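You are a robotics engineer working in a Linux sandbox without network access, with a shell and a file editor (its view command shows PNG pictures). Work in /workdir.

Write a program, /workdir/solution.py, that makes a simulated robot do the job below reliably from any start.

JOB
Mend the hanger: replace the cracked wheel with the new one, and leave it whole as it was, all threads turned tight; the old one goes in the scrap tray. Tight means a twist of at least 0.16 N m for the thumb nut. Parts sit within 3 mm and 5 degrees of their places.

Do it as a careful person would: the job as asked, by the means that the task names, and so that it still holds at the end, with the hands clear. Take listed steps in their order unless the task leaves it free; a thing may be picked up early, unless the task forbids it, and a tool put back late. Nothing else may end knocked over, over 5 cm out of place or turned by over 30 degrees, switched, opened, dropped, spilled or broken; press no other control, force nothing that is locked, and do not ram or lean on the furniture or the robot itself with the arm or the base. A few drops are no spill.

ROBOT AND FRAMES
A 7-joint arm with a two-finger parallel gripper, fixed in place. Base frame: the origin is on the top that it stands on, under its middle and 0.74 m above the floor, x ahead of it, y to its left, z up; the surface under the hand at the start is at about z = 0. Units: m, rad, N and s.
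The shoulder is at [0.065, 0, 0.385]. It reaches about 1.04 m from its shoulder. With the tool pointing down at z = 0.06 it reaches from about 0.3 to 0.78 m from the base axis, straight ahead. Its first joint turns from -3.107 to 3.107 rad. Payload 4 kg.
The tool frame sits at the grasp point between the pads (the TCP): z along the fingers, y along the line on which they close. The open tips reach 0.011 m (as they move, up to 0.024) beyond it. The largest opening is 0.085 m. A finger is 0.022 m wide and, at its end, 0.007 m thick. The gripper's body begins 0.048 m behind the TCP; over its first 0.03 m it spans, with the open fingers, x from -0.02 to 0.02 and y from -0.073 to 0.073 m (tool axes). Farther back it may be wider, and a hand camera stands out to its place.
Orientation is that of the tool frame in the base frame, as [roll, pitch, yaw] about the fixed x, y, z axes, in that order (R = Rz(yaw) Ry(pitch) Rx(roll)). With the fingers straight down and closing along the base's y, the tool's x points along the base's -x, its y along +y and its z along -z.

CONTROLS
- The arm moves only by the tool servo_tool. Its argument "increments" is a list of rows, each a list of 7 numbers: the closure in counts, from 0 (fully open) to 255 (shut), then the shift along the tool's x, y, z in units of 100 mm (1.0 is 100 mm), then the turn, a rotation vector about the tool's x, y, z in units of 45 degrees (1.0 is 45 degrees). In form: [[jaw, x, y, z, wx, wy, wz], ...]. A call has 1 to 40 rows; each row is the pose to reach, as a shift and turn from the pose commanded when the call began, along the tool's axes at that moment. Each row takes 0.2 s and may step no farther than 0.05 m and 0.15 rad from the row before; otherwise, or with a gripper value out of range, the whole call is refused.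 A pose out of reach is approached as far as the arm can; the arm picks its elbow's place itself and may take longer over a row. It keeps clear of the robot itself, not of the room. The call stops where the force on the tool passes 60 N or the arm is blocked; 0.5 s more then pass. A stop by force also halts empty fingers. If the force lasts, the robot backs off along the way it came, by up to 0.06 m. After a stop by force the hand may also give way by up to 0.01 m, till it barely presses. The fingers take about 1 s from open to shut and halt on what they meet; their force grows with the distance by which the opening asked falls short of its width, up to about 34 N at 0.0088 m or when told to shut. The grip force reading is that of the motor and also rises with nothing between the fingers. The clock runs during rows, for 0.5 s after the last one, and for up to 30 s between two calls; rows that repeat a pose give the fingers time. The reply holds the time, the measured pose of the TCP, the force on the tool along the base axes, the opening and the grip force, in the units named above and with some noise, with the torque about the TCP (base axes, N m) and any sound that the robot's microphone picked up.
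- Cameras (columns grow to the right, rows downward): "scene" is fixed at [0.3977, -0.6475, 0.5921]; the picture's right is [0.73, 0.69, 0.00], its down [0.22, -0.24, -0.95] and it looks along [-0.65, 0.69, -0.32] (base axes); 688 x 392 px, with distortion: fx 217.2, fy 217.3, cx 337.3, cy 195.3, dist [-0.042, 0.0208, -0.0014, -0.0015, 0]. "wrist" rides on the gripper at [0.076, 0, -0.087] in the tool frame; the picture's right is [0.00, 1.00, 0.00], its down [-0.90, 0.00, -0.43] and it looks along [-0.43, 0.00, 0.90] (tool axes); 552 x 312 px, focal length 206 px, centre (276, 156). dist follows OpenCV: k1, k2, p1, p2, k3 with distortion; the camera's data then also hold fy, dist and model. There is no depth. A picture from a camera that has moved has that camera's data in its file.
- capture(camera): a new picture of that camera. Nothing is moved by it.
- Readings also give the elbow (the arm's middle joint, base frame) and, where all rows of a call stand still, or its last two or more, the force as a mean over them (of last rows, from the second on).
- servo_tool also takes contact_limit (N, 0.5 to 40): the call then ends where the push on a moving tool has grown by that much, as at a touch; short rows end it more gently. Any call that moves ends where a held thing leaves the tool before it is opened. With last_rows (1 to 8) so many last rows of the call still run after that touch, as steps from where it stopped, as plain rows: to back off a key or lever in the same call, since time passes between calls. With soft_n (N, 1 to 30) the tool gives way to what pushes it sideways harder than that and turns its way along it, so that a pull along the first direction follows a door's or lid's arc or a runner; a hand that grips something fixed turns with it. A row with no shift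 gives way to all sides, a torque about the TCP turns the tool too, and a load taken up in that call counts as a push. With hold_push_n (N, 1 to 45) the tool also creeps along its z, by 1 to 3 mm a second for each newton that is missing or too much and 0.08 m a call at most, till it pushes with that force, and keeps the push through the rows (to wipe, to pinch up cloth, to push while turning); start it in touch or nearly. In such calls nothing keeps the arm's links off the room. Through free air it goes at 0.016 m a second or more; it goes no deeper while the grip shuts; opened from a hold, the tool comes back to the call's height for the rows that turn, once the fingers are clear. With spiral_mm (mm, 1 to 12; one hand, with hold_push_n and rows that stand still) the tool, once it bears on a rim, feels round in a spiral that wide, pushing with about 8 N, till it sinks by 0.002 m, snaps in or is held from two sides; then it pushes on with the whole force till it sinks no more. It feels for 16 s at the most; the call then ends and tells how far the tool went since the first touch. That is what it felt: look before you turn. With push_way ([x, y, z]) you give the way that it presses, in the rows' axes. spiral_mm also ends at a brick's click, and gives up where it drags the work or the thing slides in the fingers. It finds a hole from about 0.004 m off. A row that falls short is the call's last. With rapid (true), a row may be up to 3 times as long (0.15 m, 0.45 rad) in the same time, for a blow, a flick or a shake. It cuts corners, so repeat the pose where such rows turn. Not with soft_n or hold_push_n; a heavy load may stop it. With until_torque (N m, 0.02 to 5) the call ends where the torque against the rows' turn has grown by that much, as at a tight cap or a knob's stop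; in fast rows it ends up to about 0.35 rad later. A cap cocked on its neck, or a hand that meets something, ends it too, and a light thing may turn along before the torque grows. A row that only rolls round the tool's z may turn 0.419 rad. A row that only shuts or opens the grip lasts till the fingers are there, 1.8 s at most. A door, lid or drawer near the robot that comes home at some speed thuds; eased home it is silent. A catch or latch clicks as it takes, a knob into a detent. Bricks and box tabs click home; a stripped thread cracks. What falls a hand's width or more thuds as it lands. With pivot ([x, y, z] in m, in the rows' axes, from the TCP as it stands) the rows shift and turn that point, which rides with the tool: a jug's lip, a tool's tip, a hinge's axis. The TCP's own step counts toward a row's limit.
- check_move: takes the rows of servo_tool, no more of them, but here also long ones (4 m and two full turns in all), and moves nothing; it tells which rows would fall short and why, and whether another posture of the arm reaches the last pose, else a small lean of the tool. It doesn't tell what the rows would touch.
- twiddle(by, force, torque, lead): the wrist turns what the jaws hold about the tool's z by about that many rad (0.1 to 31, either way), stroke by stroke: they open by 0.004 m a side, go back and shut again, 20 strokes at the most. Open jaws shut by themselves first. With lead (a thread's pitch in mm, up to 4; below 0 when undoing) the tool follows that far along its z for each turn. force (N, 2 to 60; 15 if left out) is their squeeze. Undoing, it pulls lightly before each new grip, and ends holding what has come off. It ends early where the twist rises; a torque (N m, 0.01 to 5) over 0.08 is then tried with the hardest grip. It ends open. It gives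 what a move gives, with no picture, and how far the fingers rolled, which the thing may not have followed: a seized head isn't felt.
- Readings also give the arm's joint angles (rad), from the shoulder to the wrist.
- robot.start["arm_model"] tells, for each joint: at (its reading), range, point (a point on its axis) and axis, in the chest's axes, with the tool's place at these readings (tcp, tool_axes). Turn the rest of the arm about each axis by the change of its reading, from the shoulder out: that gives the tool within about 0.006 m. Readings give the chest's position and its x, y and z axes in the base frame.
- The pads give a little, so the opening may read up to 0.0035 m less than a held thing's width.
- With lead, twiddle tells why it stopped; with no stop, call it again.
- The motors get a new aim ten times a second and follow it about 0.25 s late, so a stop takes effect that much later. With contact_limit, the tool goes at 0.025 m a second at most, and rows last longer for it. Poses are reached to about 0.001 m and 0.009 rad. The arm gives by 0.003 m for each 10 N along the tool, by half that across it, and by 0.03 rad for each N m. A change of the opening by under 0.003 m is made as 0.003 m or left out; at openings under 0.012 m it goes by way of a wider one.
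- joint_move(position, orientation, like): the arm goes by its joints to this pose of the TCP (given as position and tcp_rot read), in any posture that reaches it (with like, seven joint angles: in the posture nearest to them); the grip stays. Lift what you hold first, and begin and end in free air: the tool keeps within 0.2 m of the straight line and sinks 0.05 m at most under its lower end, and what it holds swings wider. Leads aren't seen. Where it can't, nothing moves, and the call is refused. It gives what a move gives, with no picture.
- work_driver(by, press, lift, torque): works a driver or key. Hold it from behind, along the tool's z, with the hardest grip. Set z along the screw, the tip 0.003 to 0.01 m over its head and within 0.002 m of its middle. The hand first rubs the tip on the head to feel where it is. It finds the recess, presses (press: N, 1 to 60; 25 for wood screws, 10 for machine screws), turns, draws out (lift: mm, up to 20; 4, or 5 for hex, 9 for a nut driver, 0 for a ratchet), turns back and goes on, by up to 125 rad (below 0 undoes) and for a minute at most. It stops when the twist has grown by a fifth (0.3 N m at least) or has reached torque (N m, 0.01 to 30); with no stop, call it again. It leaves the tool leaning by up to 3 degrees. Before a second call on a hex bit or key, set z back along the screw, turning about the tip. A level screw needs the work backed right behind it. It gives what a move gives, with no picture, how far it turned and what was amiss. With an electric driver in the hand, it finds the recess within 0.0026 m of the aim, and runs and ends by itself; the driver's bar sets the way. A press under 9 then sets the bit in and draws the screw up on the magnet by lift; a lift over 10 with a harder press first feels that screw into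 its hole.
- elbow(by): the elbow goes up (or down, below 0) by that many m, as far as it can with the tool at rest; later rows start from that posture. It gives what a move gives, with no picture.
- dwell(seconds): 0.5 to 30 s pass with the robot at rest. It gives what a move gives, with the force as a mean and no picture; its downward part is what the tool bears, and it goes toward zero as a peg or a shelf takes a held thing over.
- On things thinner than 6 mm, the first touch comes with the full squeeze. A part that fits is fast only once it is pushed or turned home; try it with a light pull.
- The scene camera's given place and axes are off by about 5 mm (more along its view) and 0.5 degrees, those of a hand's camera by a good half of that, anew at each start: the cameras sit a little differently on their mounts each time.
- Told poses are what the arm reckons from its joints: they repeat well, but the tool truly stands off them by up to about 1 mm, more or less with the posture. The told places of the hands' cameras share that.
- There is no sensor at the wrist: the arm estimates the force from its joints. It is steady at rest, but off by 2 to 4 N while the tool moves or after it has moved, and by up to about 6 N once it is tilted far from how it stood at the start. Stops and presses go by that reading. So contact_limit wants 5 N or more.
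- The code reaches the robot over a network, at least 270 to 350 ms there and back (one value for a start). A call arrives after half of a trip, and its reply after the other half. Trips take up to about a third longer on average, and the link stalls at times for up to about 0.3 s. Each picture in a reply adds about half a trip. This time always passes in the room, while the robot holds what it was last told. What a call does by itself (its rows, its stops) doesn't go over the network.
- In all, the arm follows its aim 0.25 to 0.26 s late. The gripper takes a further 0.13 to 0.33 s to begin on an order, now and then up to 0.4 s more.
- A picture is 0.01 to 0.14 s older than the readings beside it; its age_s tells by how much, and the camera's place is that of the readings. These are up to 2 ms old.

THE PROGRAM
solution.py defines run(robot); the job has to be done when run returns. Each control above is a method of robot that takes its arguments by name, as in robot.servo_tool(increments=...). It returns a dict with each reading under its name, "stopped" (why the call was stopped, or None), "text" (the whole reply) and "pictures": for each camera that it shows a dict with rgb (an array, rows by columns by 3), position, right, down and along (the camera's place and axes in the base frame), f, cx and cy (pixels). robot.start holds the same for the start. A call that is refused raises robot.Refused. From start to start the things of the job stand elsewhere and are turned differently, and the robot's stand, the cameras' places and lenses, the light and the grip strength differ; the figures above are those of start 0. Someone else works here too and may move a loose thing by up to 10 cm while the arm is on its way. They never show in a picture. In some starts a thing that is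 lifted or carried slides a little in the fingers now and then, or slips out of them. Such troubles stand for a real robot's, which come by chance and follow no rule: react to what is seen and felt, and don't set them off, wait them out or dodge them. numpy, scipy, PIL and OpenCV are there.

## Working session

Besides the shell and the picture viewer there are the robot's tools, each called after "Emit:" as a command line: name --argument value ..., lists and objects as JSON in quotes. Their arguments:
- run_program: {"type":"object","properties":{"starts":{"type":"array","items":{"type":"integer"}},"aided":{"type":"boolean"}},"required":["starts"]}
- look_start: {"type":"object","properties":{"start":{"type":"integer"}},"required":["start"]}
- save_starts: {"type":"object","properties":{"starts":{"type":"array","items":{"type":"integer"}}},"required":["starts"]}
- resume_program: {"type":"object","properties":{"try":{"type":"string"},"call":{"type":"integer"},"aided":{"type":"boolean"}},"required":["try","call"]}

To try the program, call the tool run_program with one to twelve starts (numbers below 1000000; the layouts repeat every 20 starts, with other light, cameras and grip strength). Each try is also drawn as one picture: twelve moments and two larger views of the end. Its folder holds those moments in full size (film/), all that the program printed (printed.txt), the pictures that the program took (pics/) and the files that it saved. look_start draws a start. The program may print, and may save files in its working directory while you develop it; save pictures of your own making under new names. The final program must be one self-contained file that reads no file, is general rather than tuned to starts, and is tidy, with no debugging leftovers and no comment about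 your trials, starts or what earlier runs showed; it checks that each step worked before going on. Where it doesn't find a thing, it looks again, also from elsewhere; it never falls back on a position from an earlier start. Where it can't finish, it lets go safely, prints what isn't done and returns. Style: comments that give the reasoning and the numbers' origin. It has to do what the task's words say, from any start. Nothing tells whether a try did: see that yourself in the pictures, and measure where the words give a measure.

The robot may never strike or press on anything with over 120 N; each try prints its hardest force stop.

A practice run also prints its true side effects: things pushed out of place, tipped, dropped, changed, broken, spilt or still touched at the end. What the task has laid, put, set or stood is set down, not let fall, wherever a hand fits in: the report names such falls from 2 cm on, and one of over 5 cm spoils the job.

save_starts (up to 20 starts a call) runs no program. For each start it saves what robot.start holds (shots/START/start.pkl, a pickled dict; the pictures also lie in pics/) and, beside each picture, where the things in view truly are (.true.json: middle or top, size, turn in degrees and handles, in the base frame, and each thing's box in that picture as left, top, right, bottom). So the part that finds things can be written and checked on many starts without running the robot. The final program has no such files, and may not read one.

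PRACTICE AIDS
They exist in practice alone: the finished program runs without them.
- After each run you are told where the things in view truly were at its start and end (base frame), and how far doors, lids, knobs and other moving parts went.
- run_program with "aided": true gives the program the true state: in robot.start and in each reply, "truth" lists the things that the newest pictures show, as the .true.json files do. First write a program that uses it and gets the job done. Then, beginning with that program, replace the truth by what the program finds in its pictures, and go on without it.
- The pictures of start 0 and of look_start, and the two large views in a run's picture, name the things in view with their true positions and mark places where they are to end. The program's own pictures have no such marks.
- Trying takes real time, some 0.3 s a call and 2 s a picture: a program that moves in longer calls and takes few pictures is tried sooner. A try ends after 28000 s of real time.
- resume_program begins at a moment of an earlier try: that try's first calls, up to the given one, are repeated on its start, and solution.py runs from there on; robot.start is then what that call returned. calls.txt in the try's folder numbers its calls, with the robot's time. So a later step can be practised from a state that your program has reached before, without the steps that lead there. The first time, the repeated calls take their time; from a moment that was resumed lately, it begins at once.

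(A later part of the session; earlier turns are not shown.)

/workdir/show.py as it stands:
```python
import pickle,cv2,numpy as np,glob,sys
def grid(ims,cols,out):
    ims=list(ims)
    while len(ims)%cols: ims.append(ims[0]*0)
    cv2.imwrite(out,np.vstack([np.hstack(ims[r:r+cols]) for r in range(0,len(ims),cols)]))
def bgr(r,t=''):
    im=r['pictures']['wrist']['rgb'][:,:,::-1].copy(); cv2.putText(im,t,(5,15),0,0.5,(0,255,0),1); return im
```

View /workdir/view/a.png

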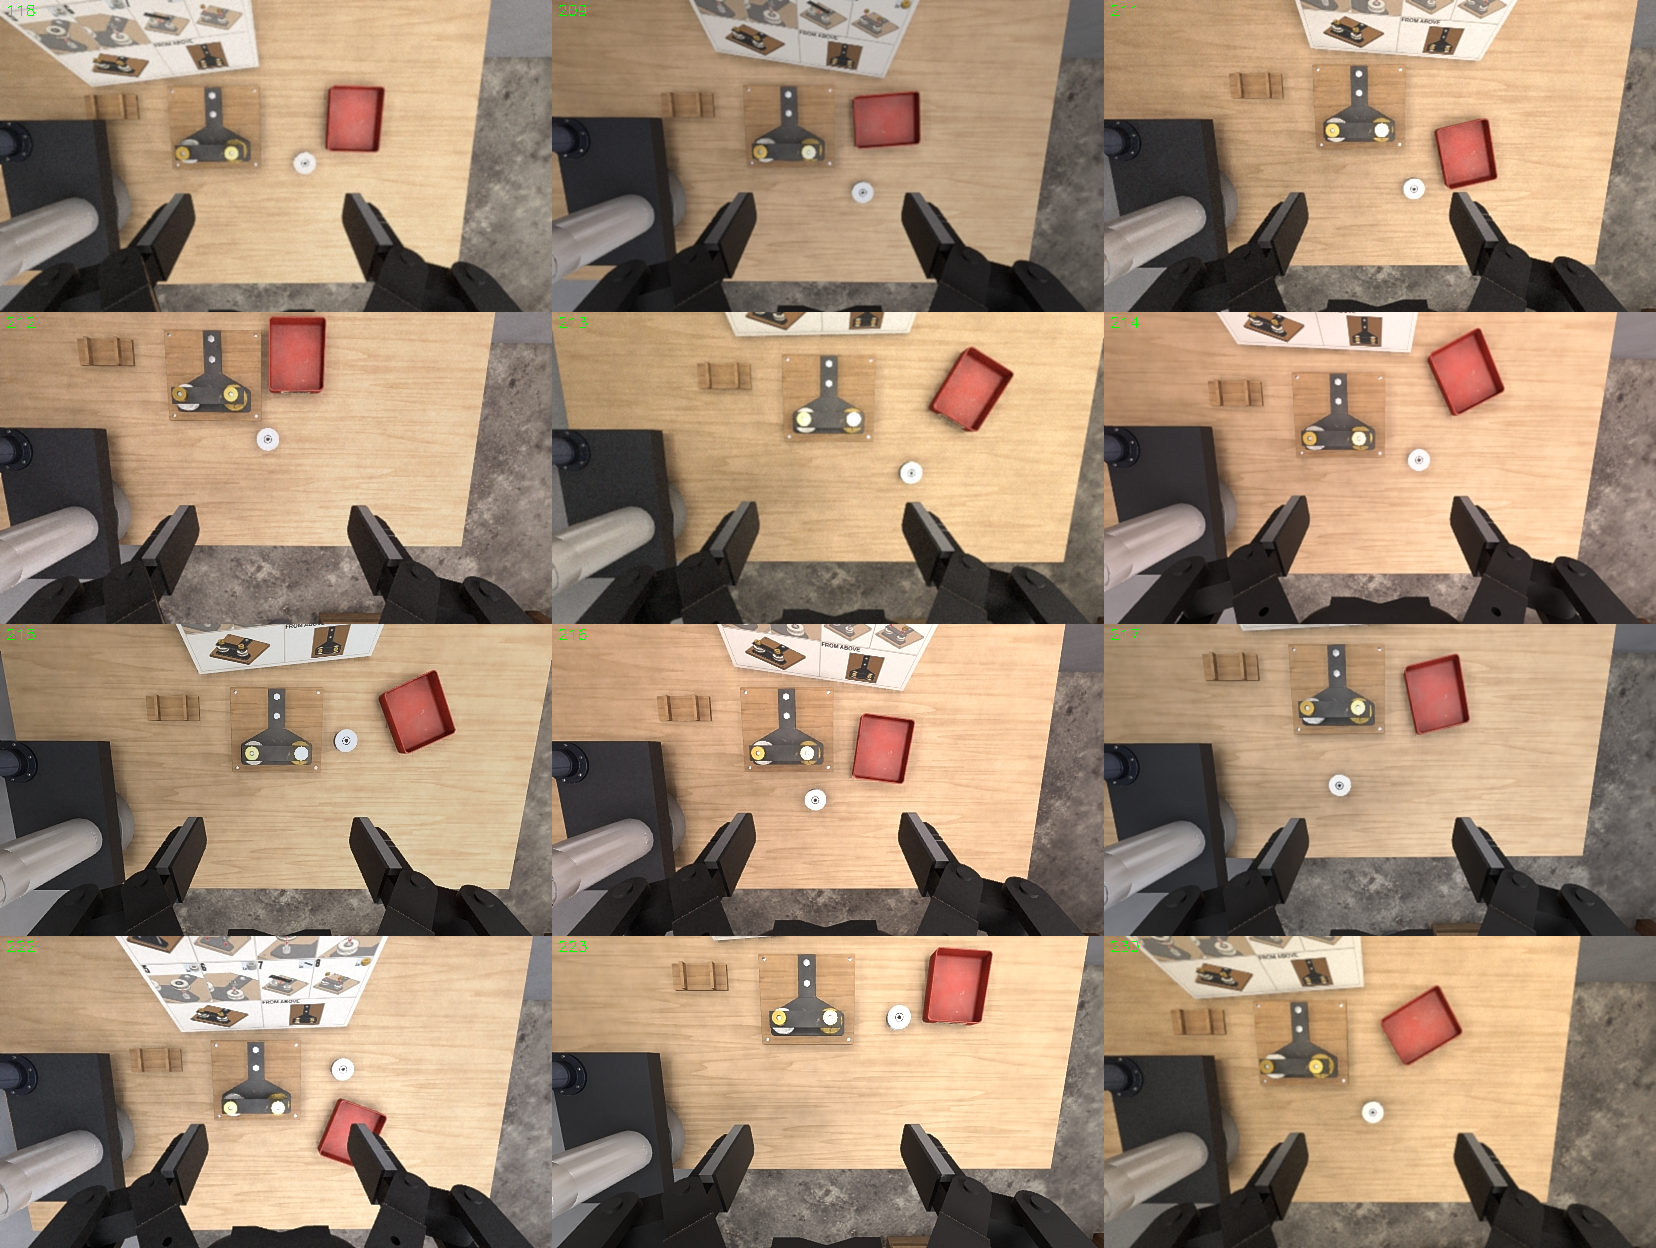

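View /workdir/view/b.png

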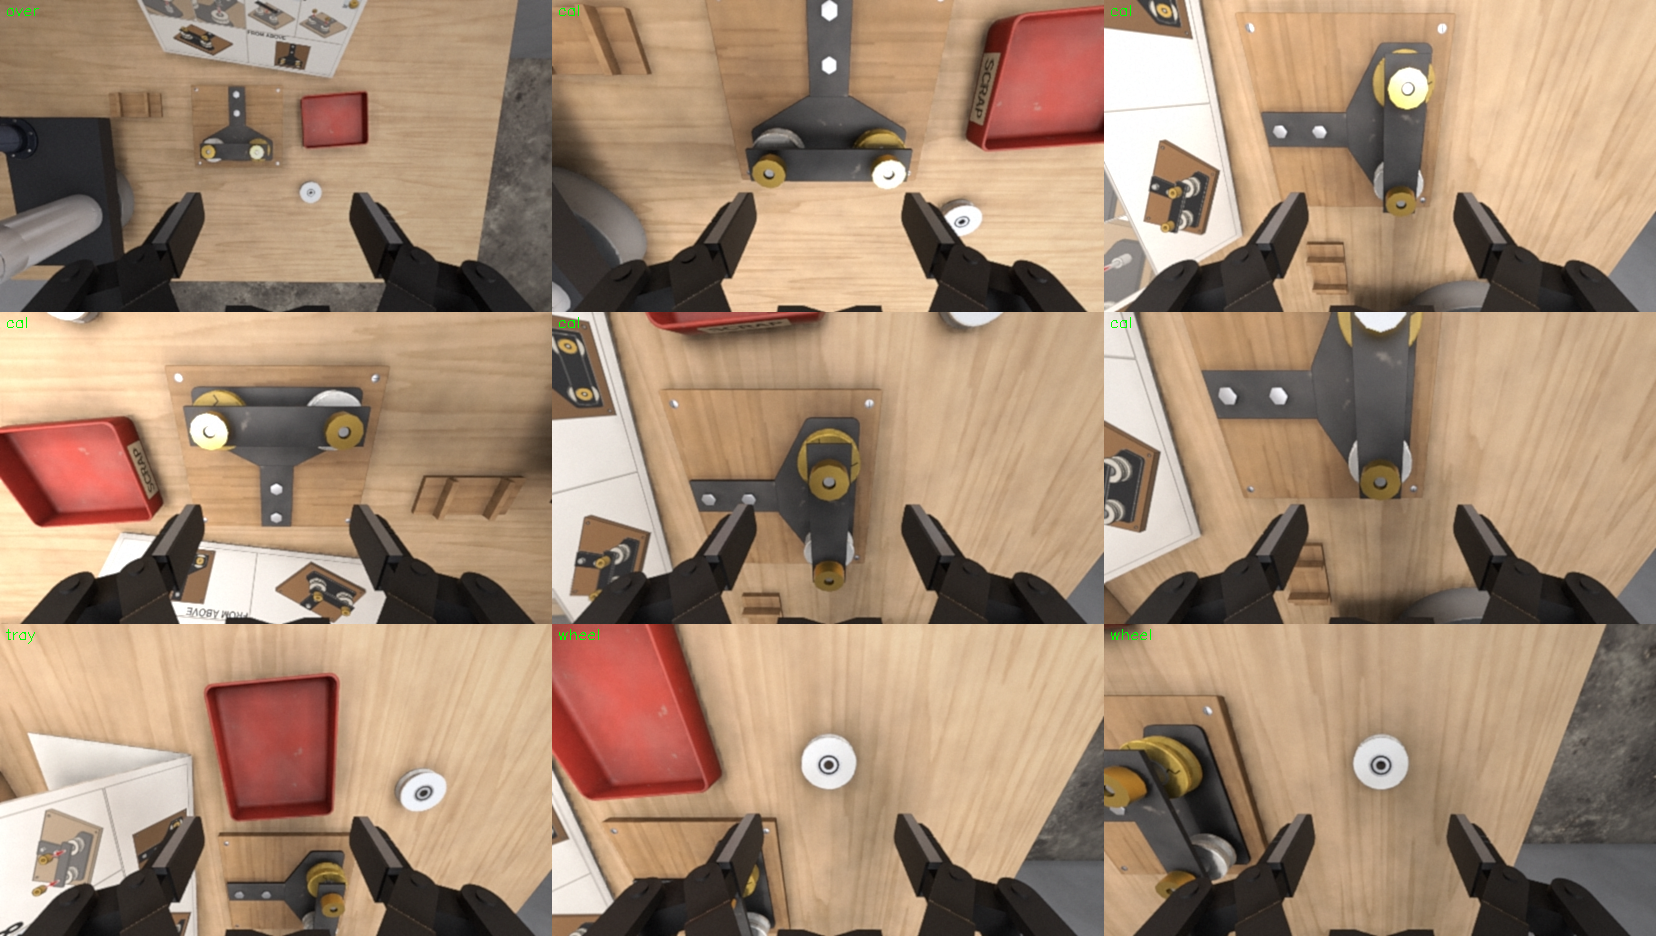

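View /workdir/view/c.png

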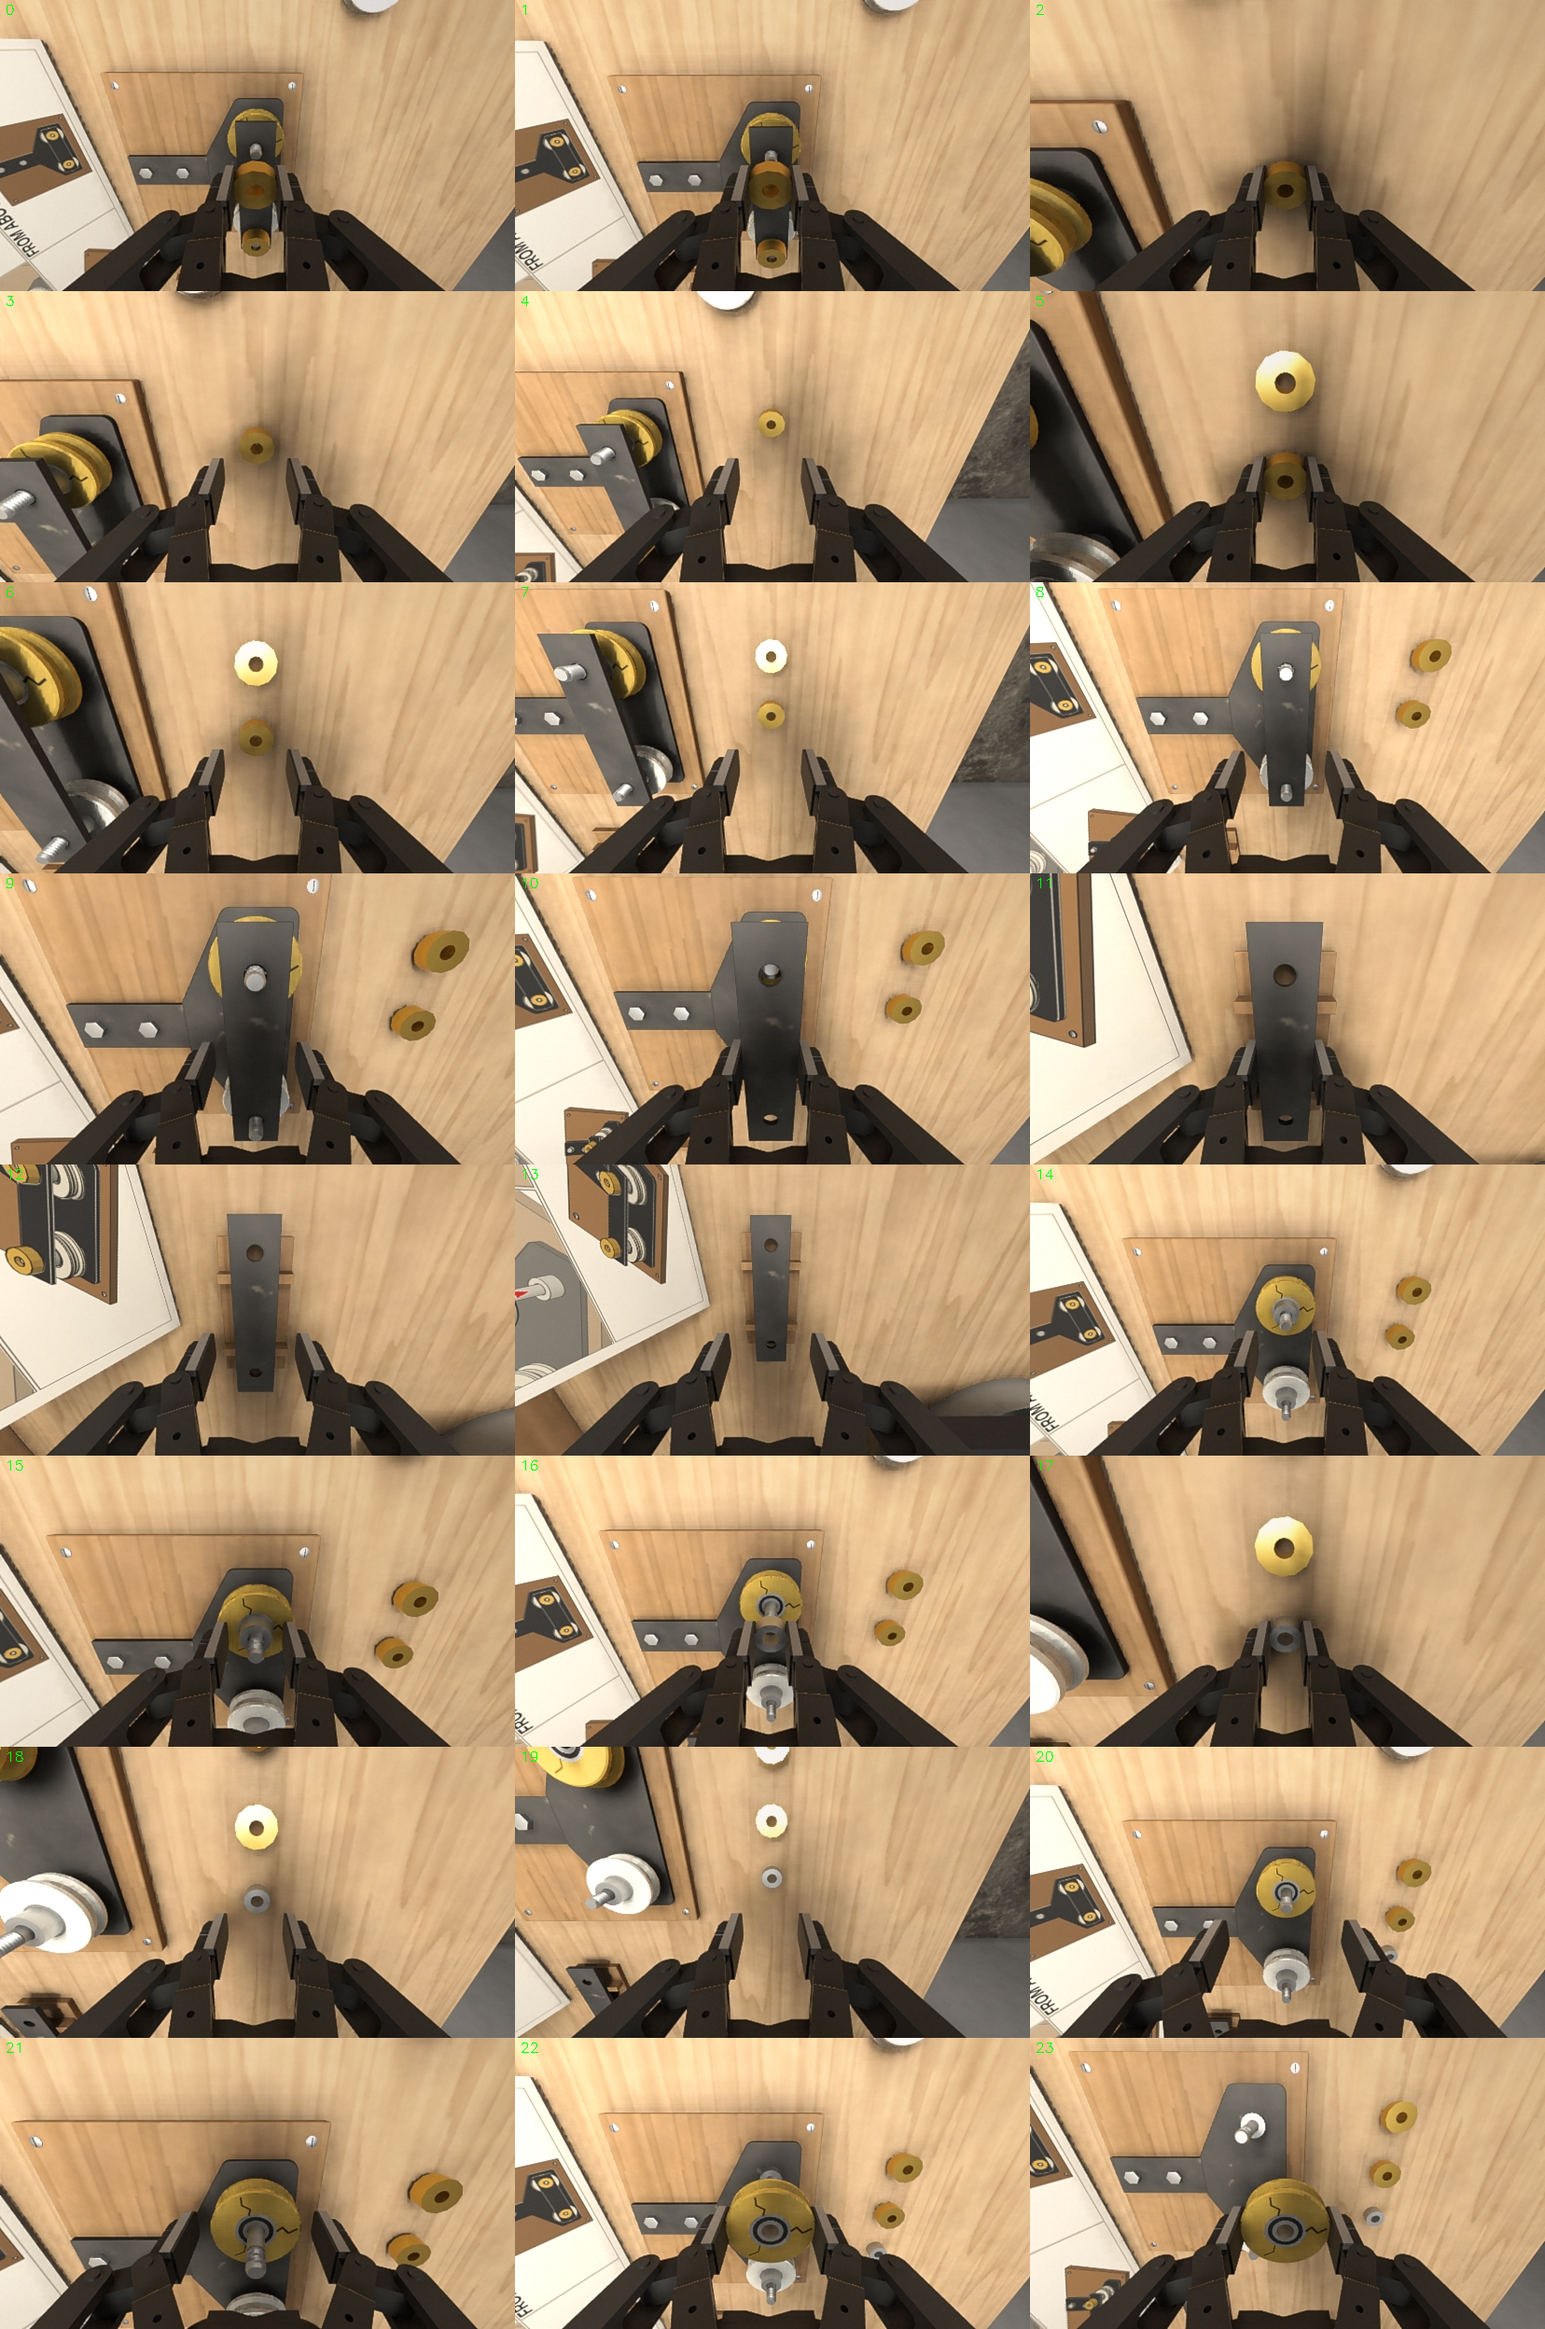

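View /workdir/view/d.png

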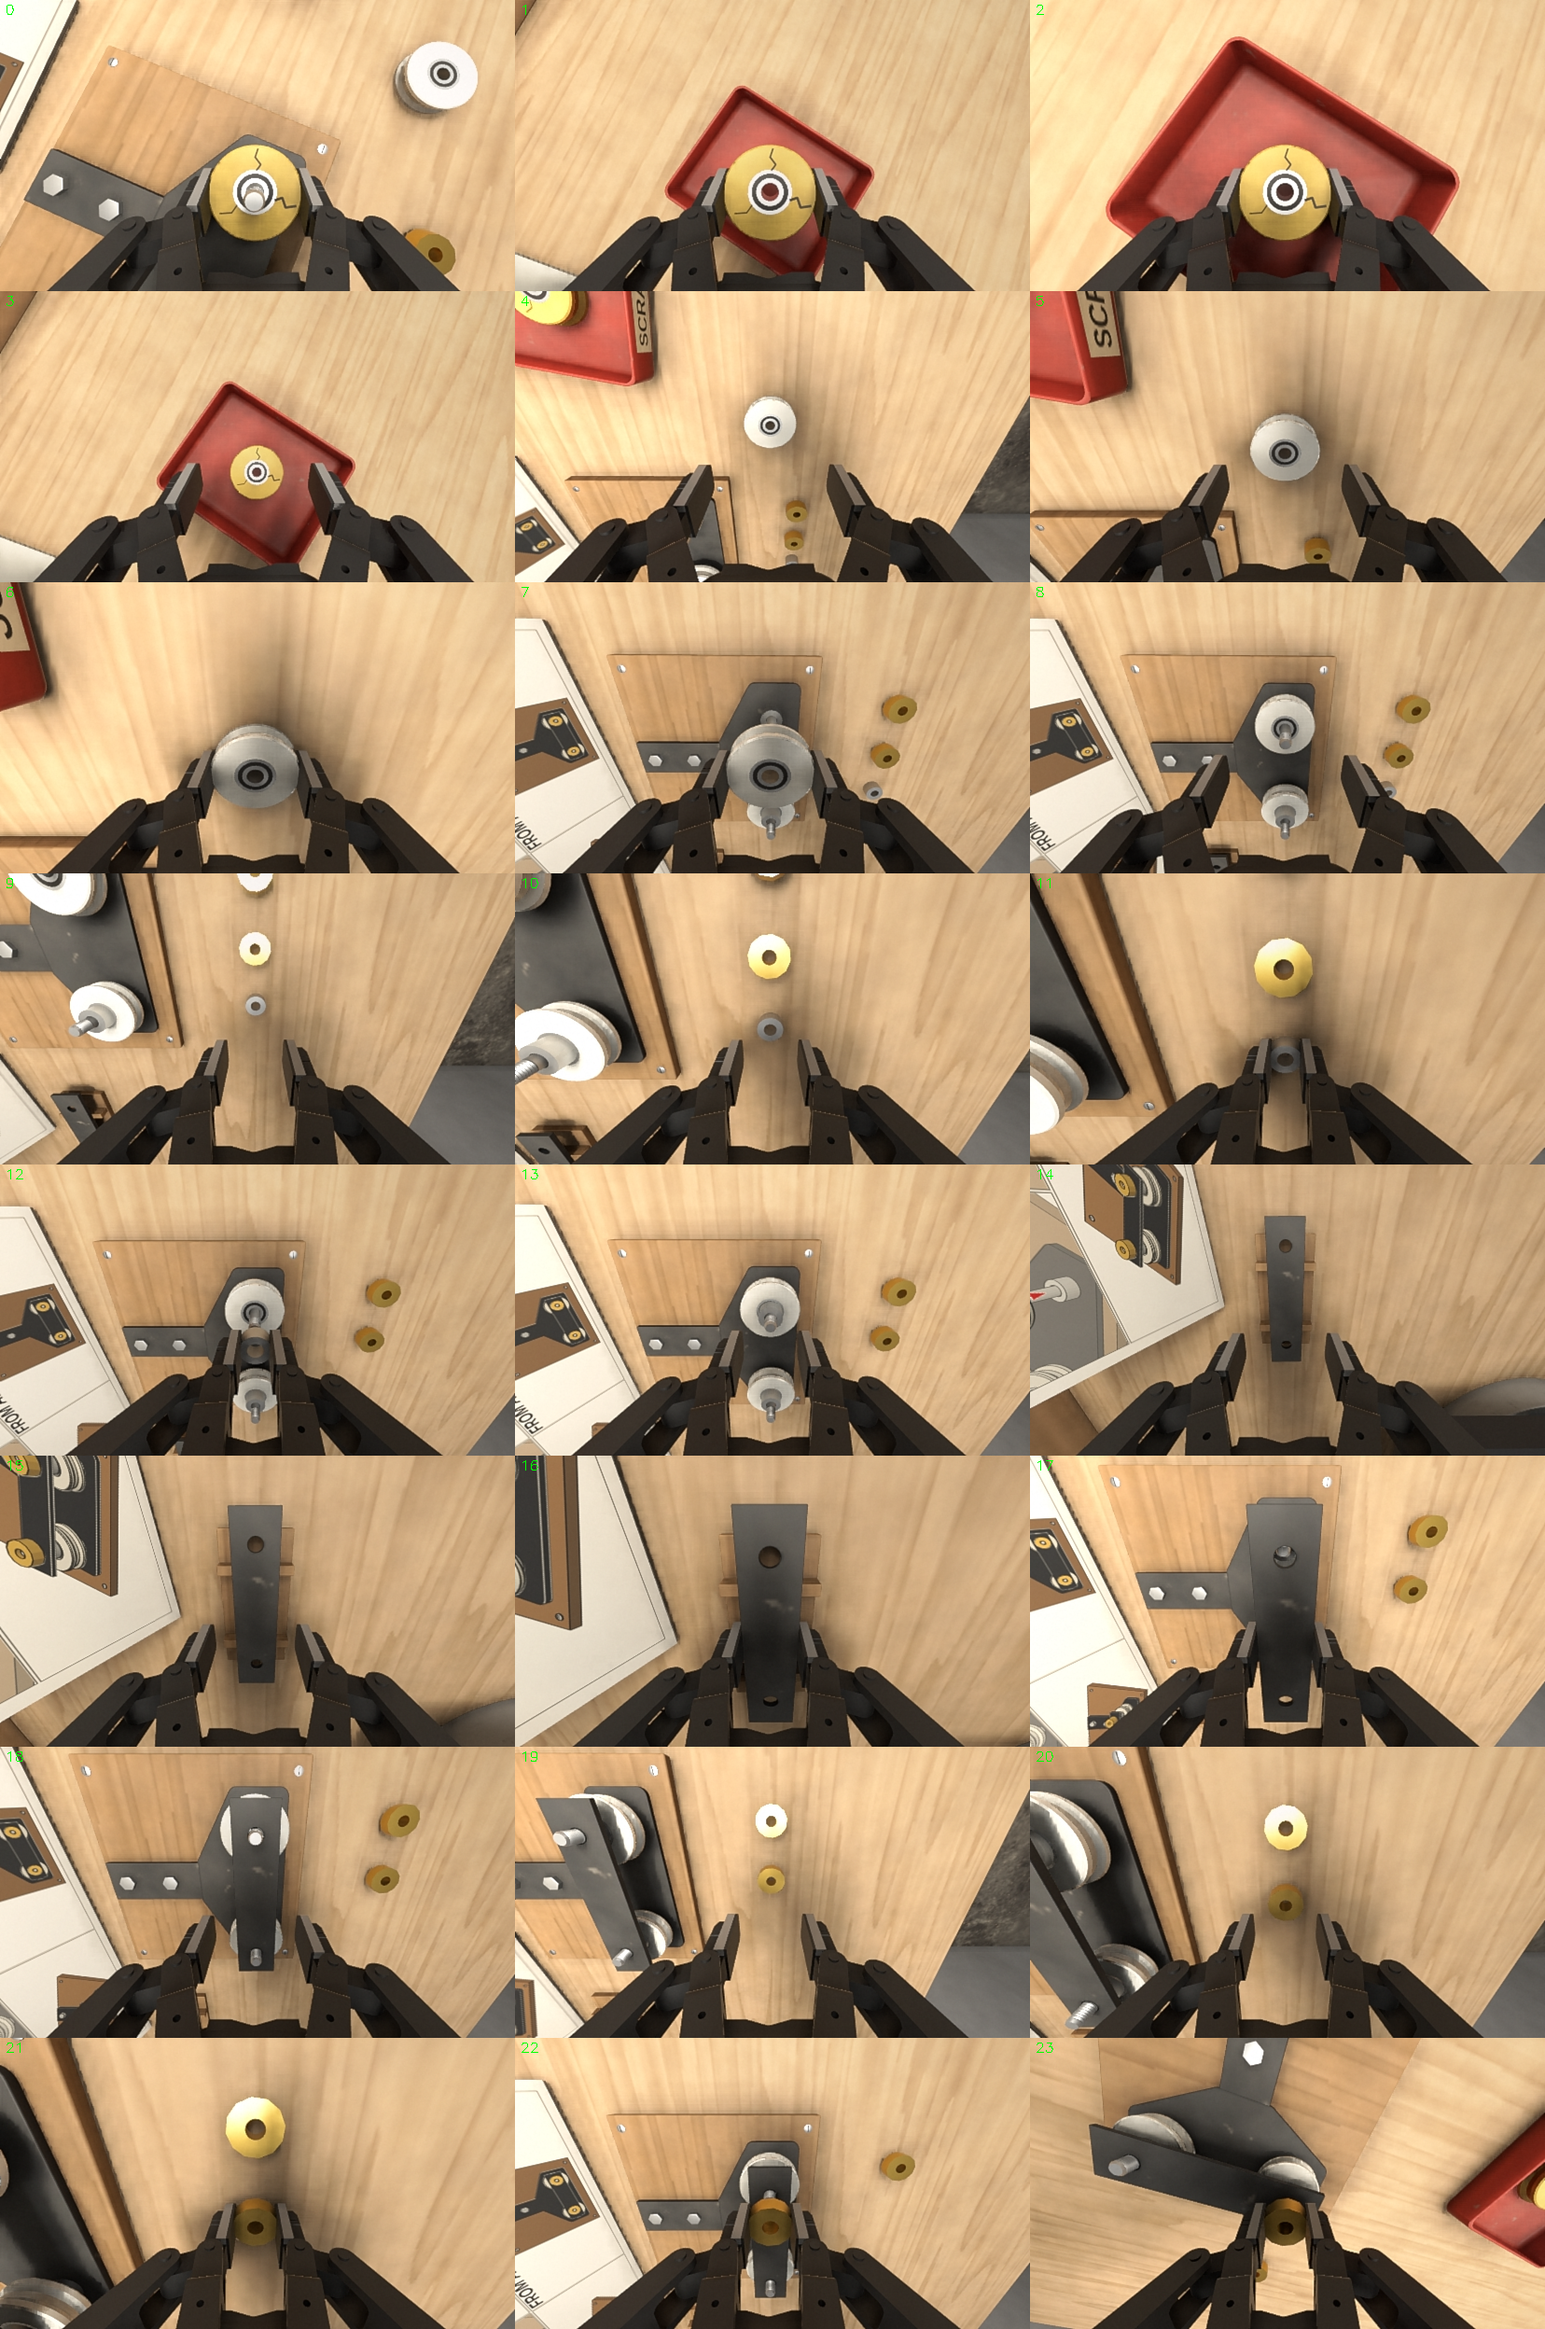

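```bash
cd /workdir; cat > t2.py <<'E'
from show import *
import json
# bench heights in all layouts
for s in range(20):
    t=json.load(open(glob.glob(f'shots/{s}/pics/*scene*.true.json')[0]))
    t=t if isinstance(t,list) else t.get('things',t)
    print(s,[(x['name'][:7],x['centre'][:2],x['foot_top_z'][0]) for x in t if x['name'] in('hanger cover plate','scrap tray')], [x['centre'] for x in t if x['name']=='wheel' and x['centre'][2]<0.02])
L=pickle.load(open('runs/009_start1/log.pkl','rb'))
from scipy.spatial.transform import Rotation as Rot
def tip(w): return 0.011+np.sqrt(0.05715**2-(w/2-0.0053)**2)-0.0434
def box(x,y,z): return np.array([[a,b,c] for a in x for b in y for c in z])
def mask(r):
    p=r['pictures']['wrist']; w=r['arm']['grip_width']; t=tip(w)
    R=Rot.from_euler('xyz',r['arm']['tcp_rot']).as_matrix(); P=np.array(r['arm']['position'])
    A=np.array([p['right'],p['down'],p['along']])
    hs=[]
    for s in(1,-1):
        f=box((-.012,.012),(s*(w/2-.001),s*(w/2+.009)),(t+.002,t-.04))
        f=np.vstack([f,box((-.012,.012),(s*(w/2+.016),),(t-.035,))])
        k=np.vstack([box((-.02,.02),(s*(w/2-.004),s*(w/2+.024)),(t-.034,)),box((-.02,.02),(s*.005,s*.075),(-.075,))])
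        hs+=[f,k]
    hs.append(box((-.03,.03),(-.04,.04),(-.07,-.08)))
    out=[]
    for h in hs:
        c=(h@R.T+P-p['position'])@A.T; uv=c[:,:2]/c[:,2:]*p['f']+[p['cx'],p['cy']]
        out.append(cv2.convexHull(np.round(uv).astype(np.int32)))
    return out
ims=[]
L2=pickle.load(open('runs/012_start209/log.pkl','rb'))
for r in [L2[1],L2[7],L[22],L[12],L[3],L[17]]:
    im=bgr(r,str(r['arm']['grip_width'])); im=(255*(im/255.)**0.6).astype(np.uint8); cv2.polylines(im,mask(r),True,(0,255,0)); ims.append(im)
grid(ims,3,'view/a.png')
E
python t2.py
```

```text
0 [('hanger ', [0.3, 0.24], 0.06)] [[0.494, 0.278, 0.009]]
1 [('hanger ', [0.5, 0.24], 0.06)] [[0.694, 0.136, 0.009]]
2 [('hanger ', [0.45, 0.09], 0.06)] [[0.673, 0.175, 0.009]]
3 [('hanger ', [0.45, 0.29], 0.06)] [[0.674, 0.304, 0.009]]
4 [('hanger ', [0.4, 0.14], 0.06)] [[0.642, 0.021, 0.009]]
5 [('hanger ', [0.45, 0.14], 0.06)] [[0.604, 0.132, 0.009]]
6 [('hanger ', [0.5, 0.19], 0.06)] [[0.612, 0.046, 0.009]]
7 [('hanger ', [0.45, 0.14], 0.06), ('scrap t', [0.767, 0.159], 0.0)] [[0.635, 0.181, 0.009]]
8 [('hanger ', [0.35, 0.24], 0.06), ('scrap t', [0.598, 0.315], 0.0)] [[0.541, 0.161, 0.009]]
9 [('hanger ', [0.4, 0.14], 0.06), ('scrap t', [0.643, 0.213], 0.0)] [[0.591, 0.025, 0.009]]
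10 [('hanger ', [0.3, 0.19], 0.06)] [[0.478, 0.069, 0.009]]
11 [('hanger ', [0.45, 0.19], 0.06)] [[0.591, 0.034, 0.009]]
12 [('hanger ', [0.35, 0.29], 0.06), ('scrap t', [0.549, 0.388], 0.0)] [[0.482, 0.194, 0.009]]
13 [('hanger ', [0.5, 0.24], 0.06)] [[0.716, 0.11, 0.009]]
14 [('hanger ', [0.4, 0.19], 0.06), ('scrap t', [0.709, 0.344], 0.0)] [[0.604, 0.134, 0.009]]
15 [('hanger ', [0.5, 0.19], 0.06)] [[0.675, 0.221, 0.009]]
16 [('hanger ', [0.4, 0.19], 0.06)] [[0.468, 0.067, 0.009]]
17 [('hanger ', [0.4, 0.29], 0.06)] [[0.397, 0.108, 0.009]]
18 [('hanger ', [0.35, 0.14], 0.06)] [[0.58, 0.105, 0.009]]
19 [('hanger ', [0.5, 0.19], 0.06), ('scrap t', [0.75, 0.271], 0.0)] [[0.806, 0.131, 0.009]]
```

View /workdir/view/a.png

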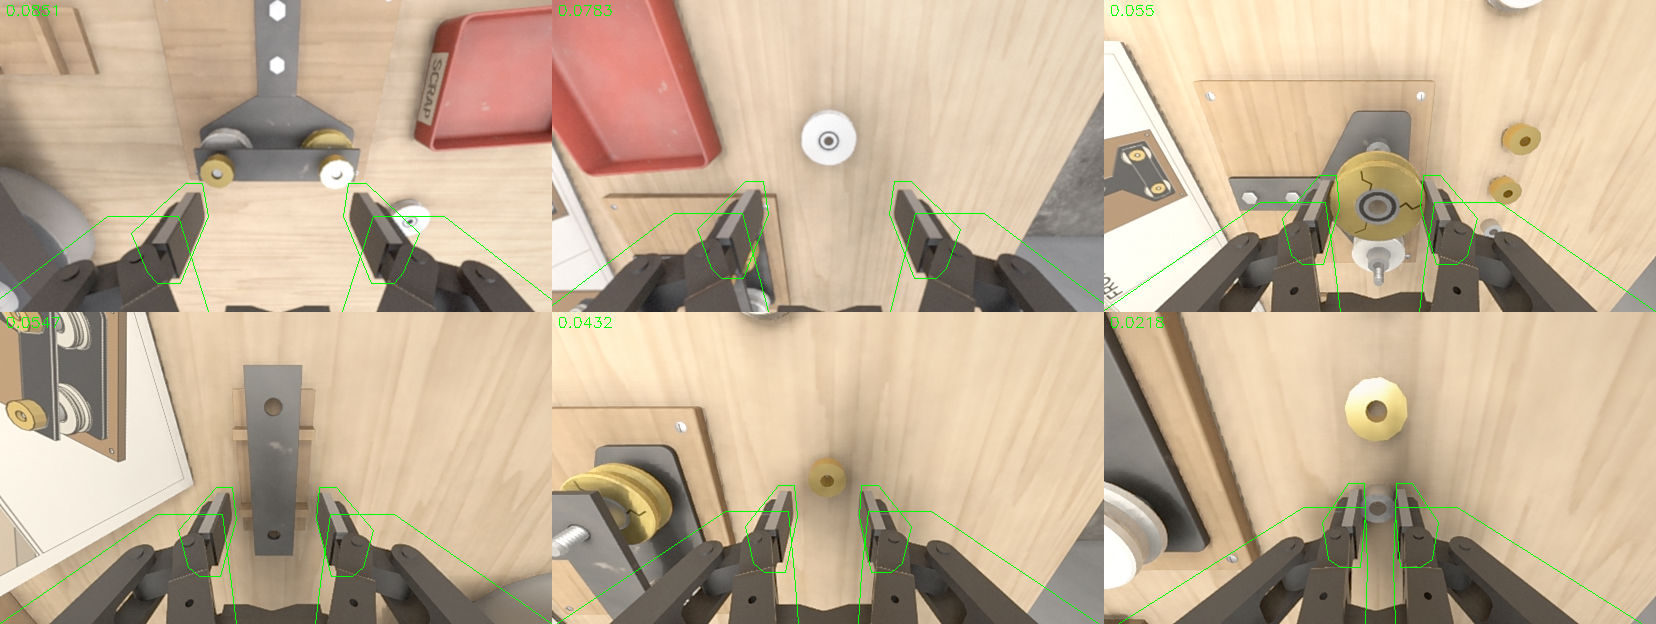

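```bash
cd /workdir; cat > t3.py <<'E'
from show import *
def ortho(r,c,half,z,res):
    p=r['pictures']['wrist']; A=np.array([p['right'],p['down'],p['along']])
    g=np.arange(-half,half+res/2,res); X,Y=np.meshgrid(c[0]+g,c[1]-g)
    q=(np.dstack([X,Y,X*0+z])-p['position'])@A.T
    return cv2.remap(p['rgb'][:,:,::-1],(q[...,0]/q[...,2]*p['f']+p['cx']-.5).astype('f'),(q[...,1]/q[...,2]*p['f']+p['cy']-.5).astype('f'),cv2.INTER_CUBIC)
def tr(r,n): 
    c=[t for t in r['truth'] if t['name']==n]; return min(c,key=lambda t:np.hypot(*(np.array(t['centre'])-r['arm']['position'])[:2]))
L=pickle.load(open('runs/009_start1/log.pkl','rb')); M=pickle.load(open('runs/010_start1/log.pkl','rb'))
ims=[]
for r,n in [(M[2],'cracked wheel'),(M[5],'wheel'),(M[6],'wheel'),(M[4],'wheel'),(L[3],'thumb nut'),(L[4],'thumb nut'),(L[1],'thumb nut'),(M[22],'thumb nut'),(L[18],'steel spacer'),(L[16],'steel spacer'),(L[14],'steel spacer'),(M[12],'steel spacer')]:
    t=tr(r,n); im=ortho(r,t['centre'],0.04,t['foot_top_z'][1],0.0002); ims.append(im)
grid(ims,4,'view/a.png')
L=pickle.load(open('runs/012_start223/log.pkl','rb'))
H=np.array(tr(L[1],'hanger cover plate')['centre'])
ims=[ortho(L[i],H+[0,.05,0],0.125,0.018,0.0005) for i in (1,2,3)]
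grid(ims,3,'view/b.png')
E
python t3.py
```

```text
(no output)
```

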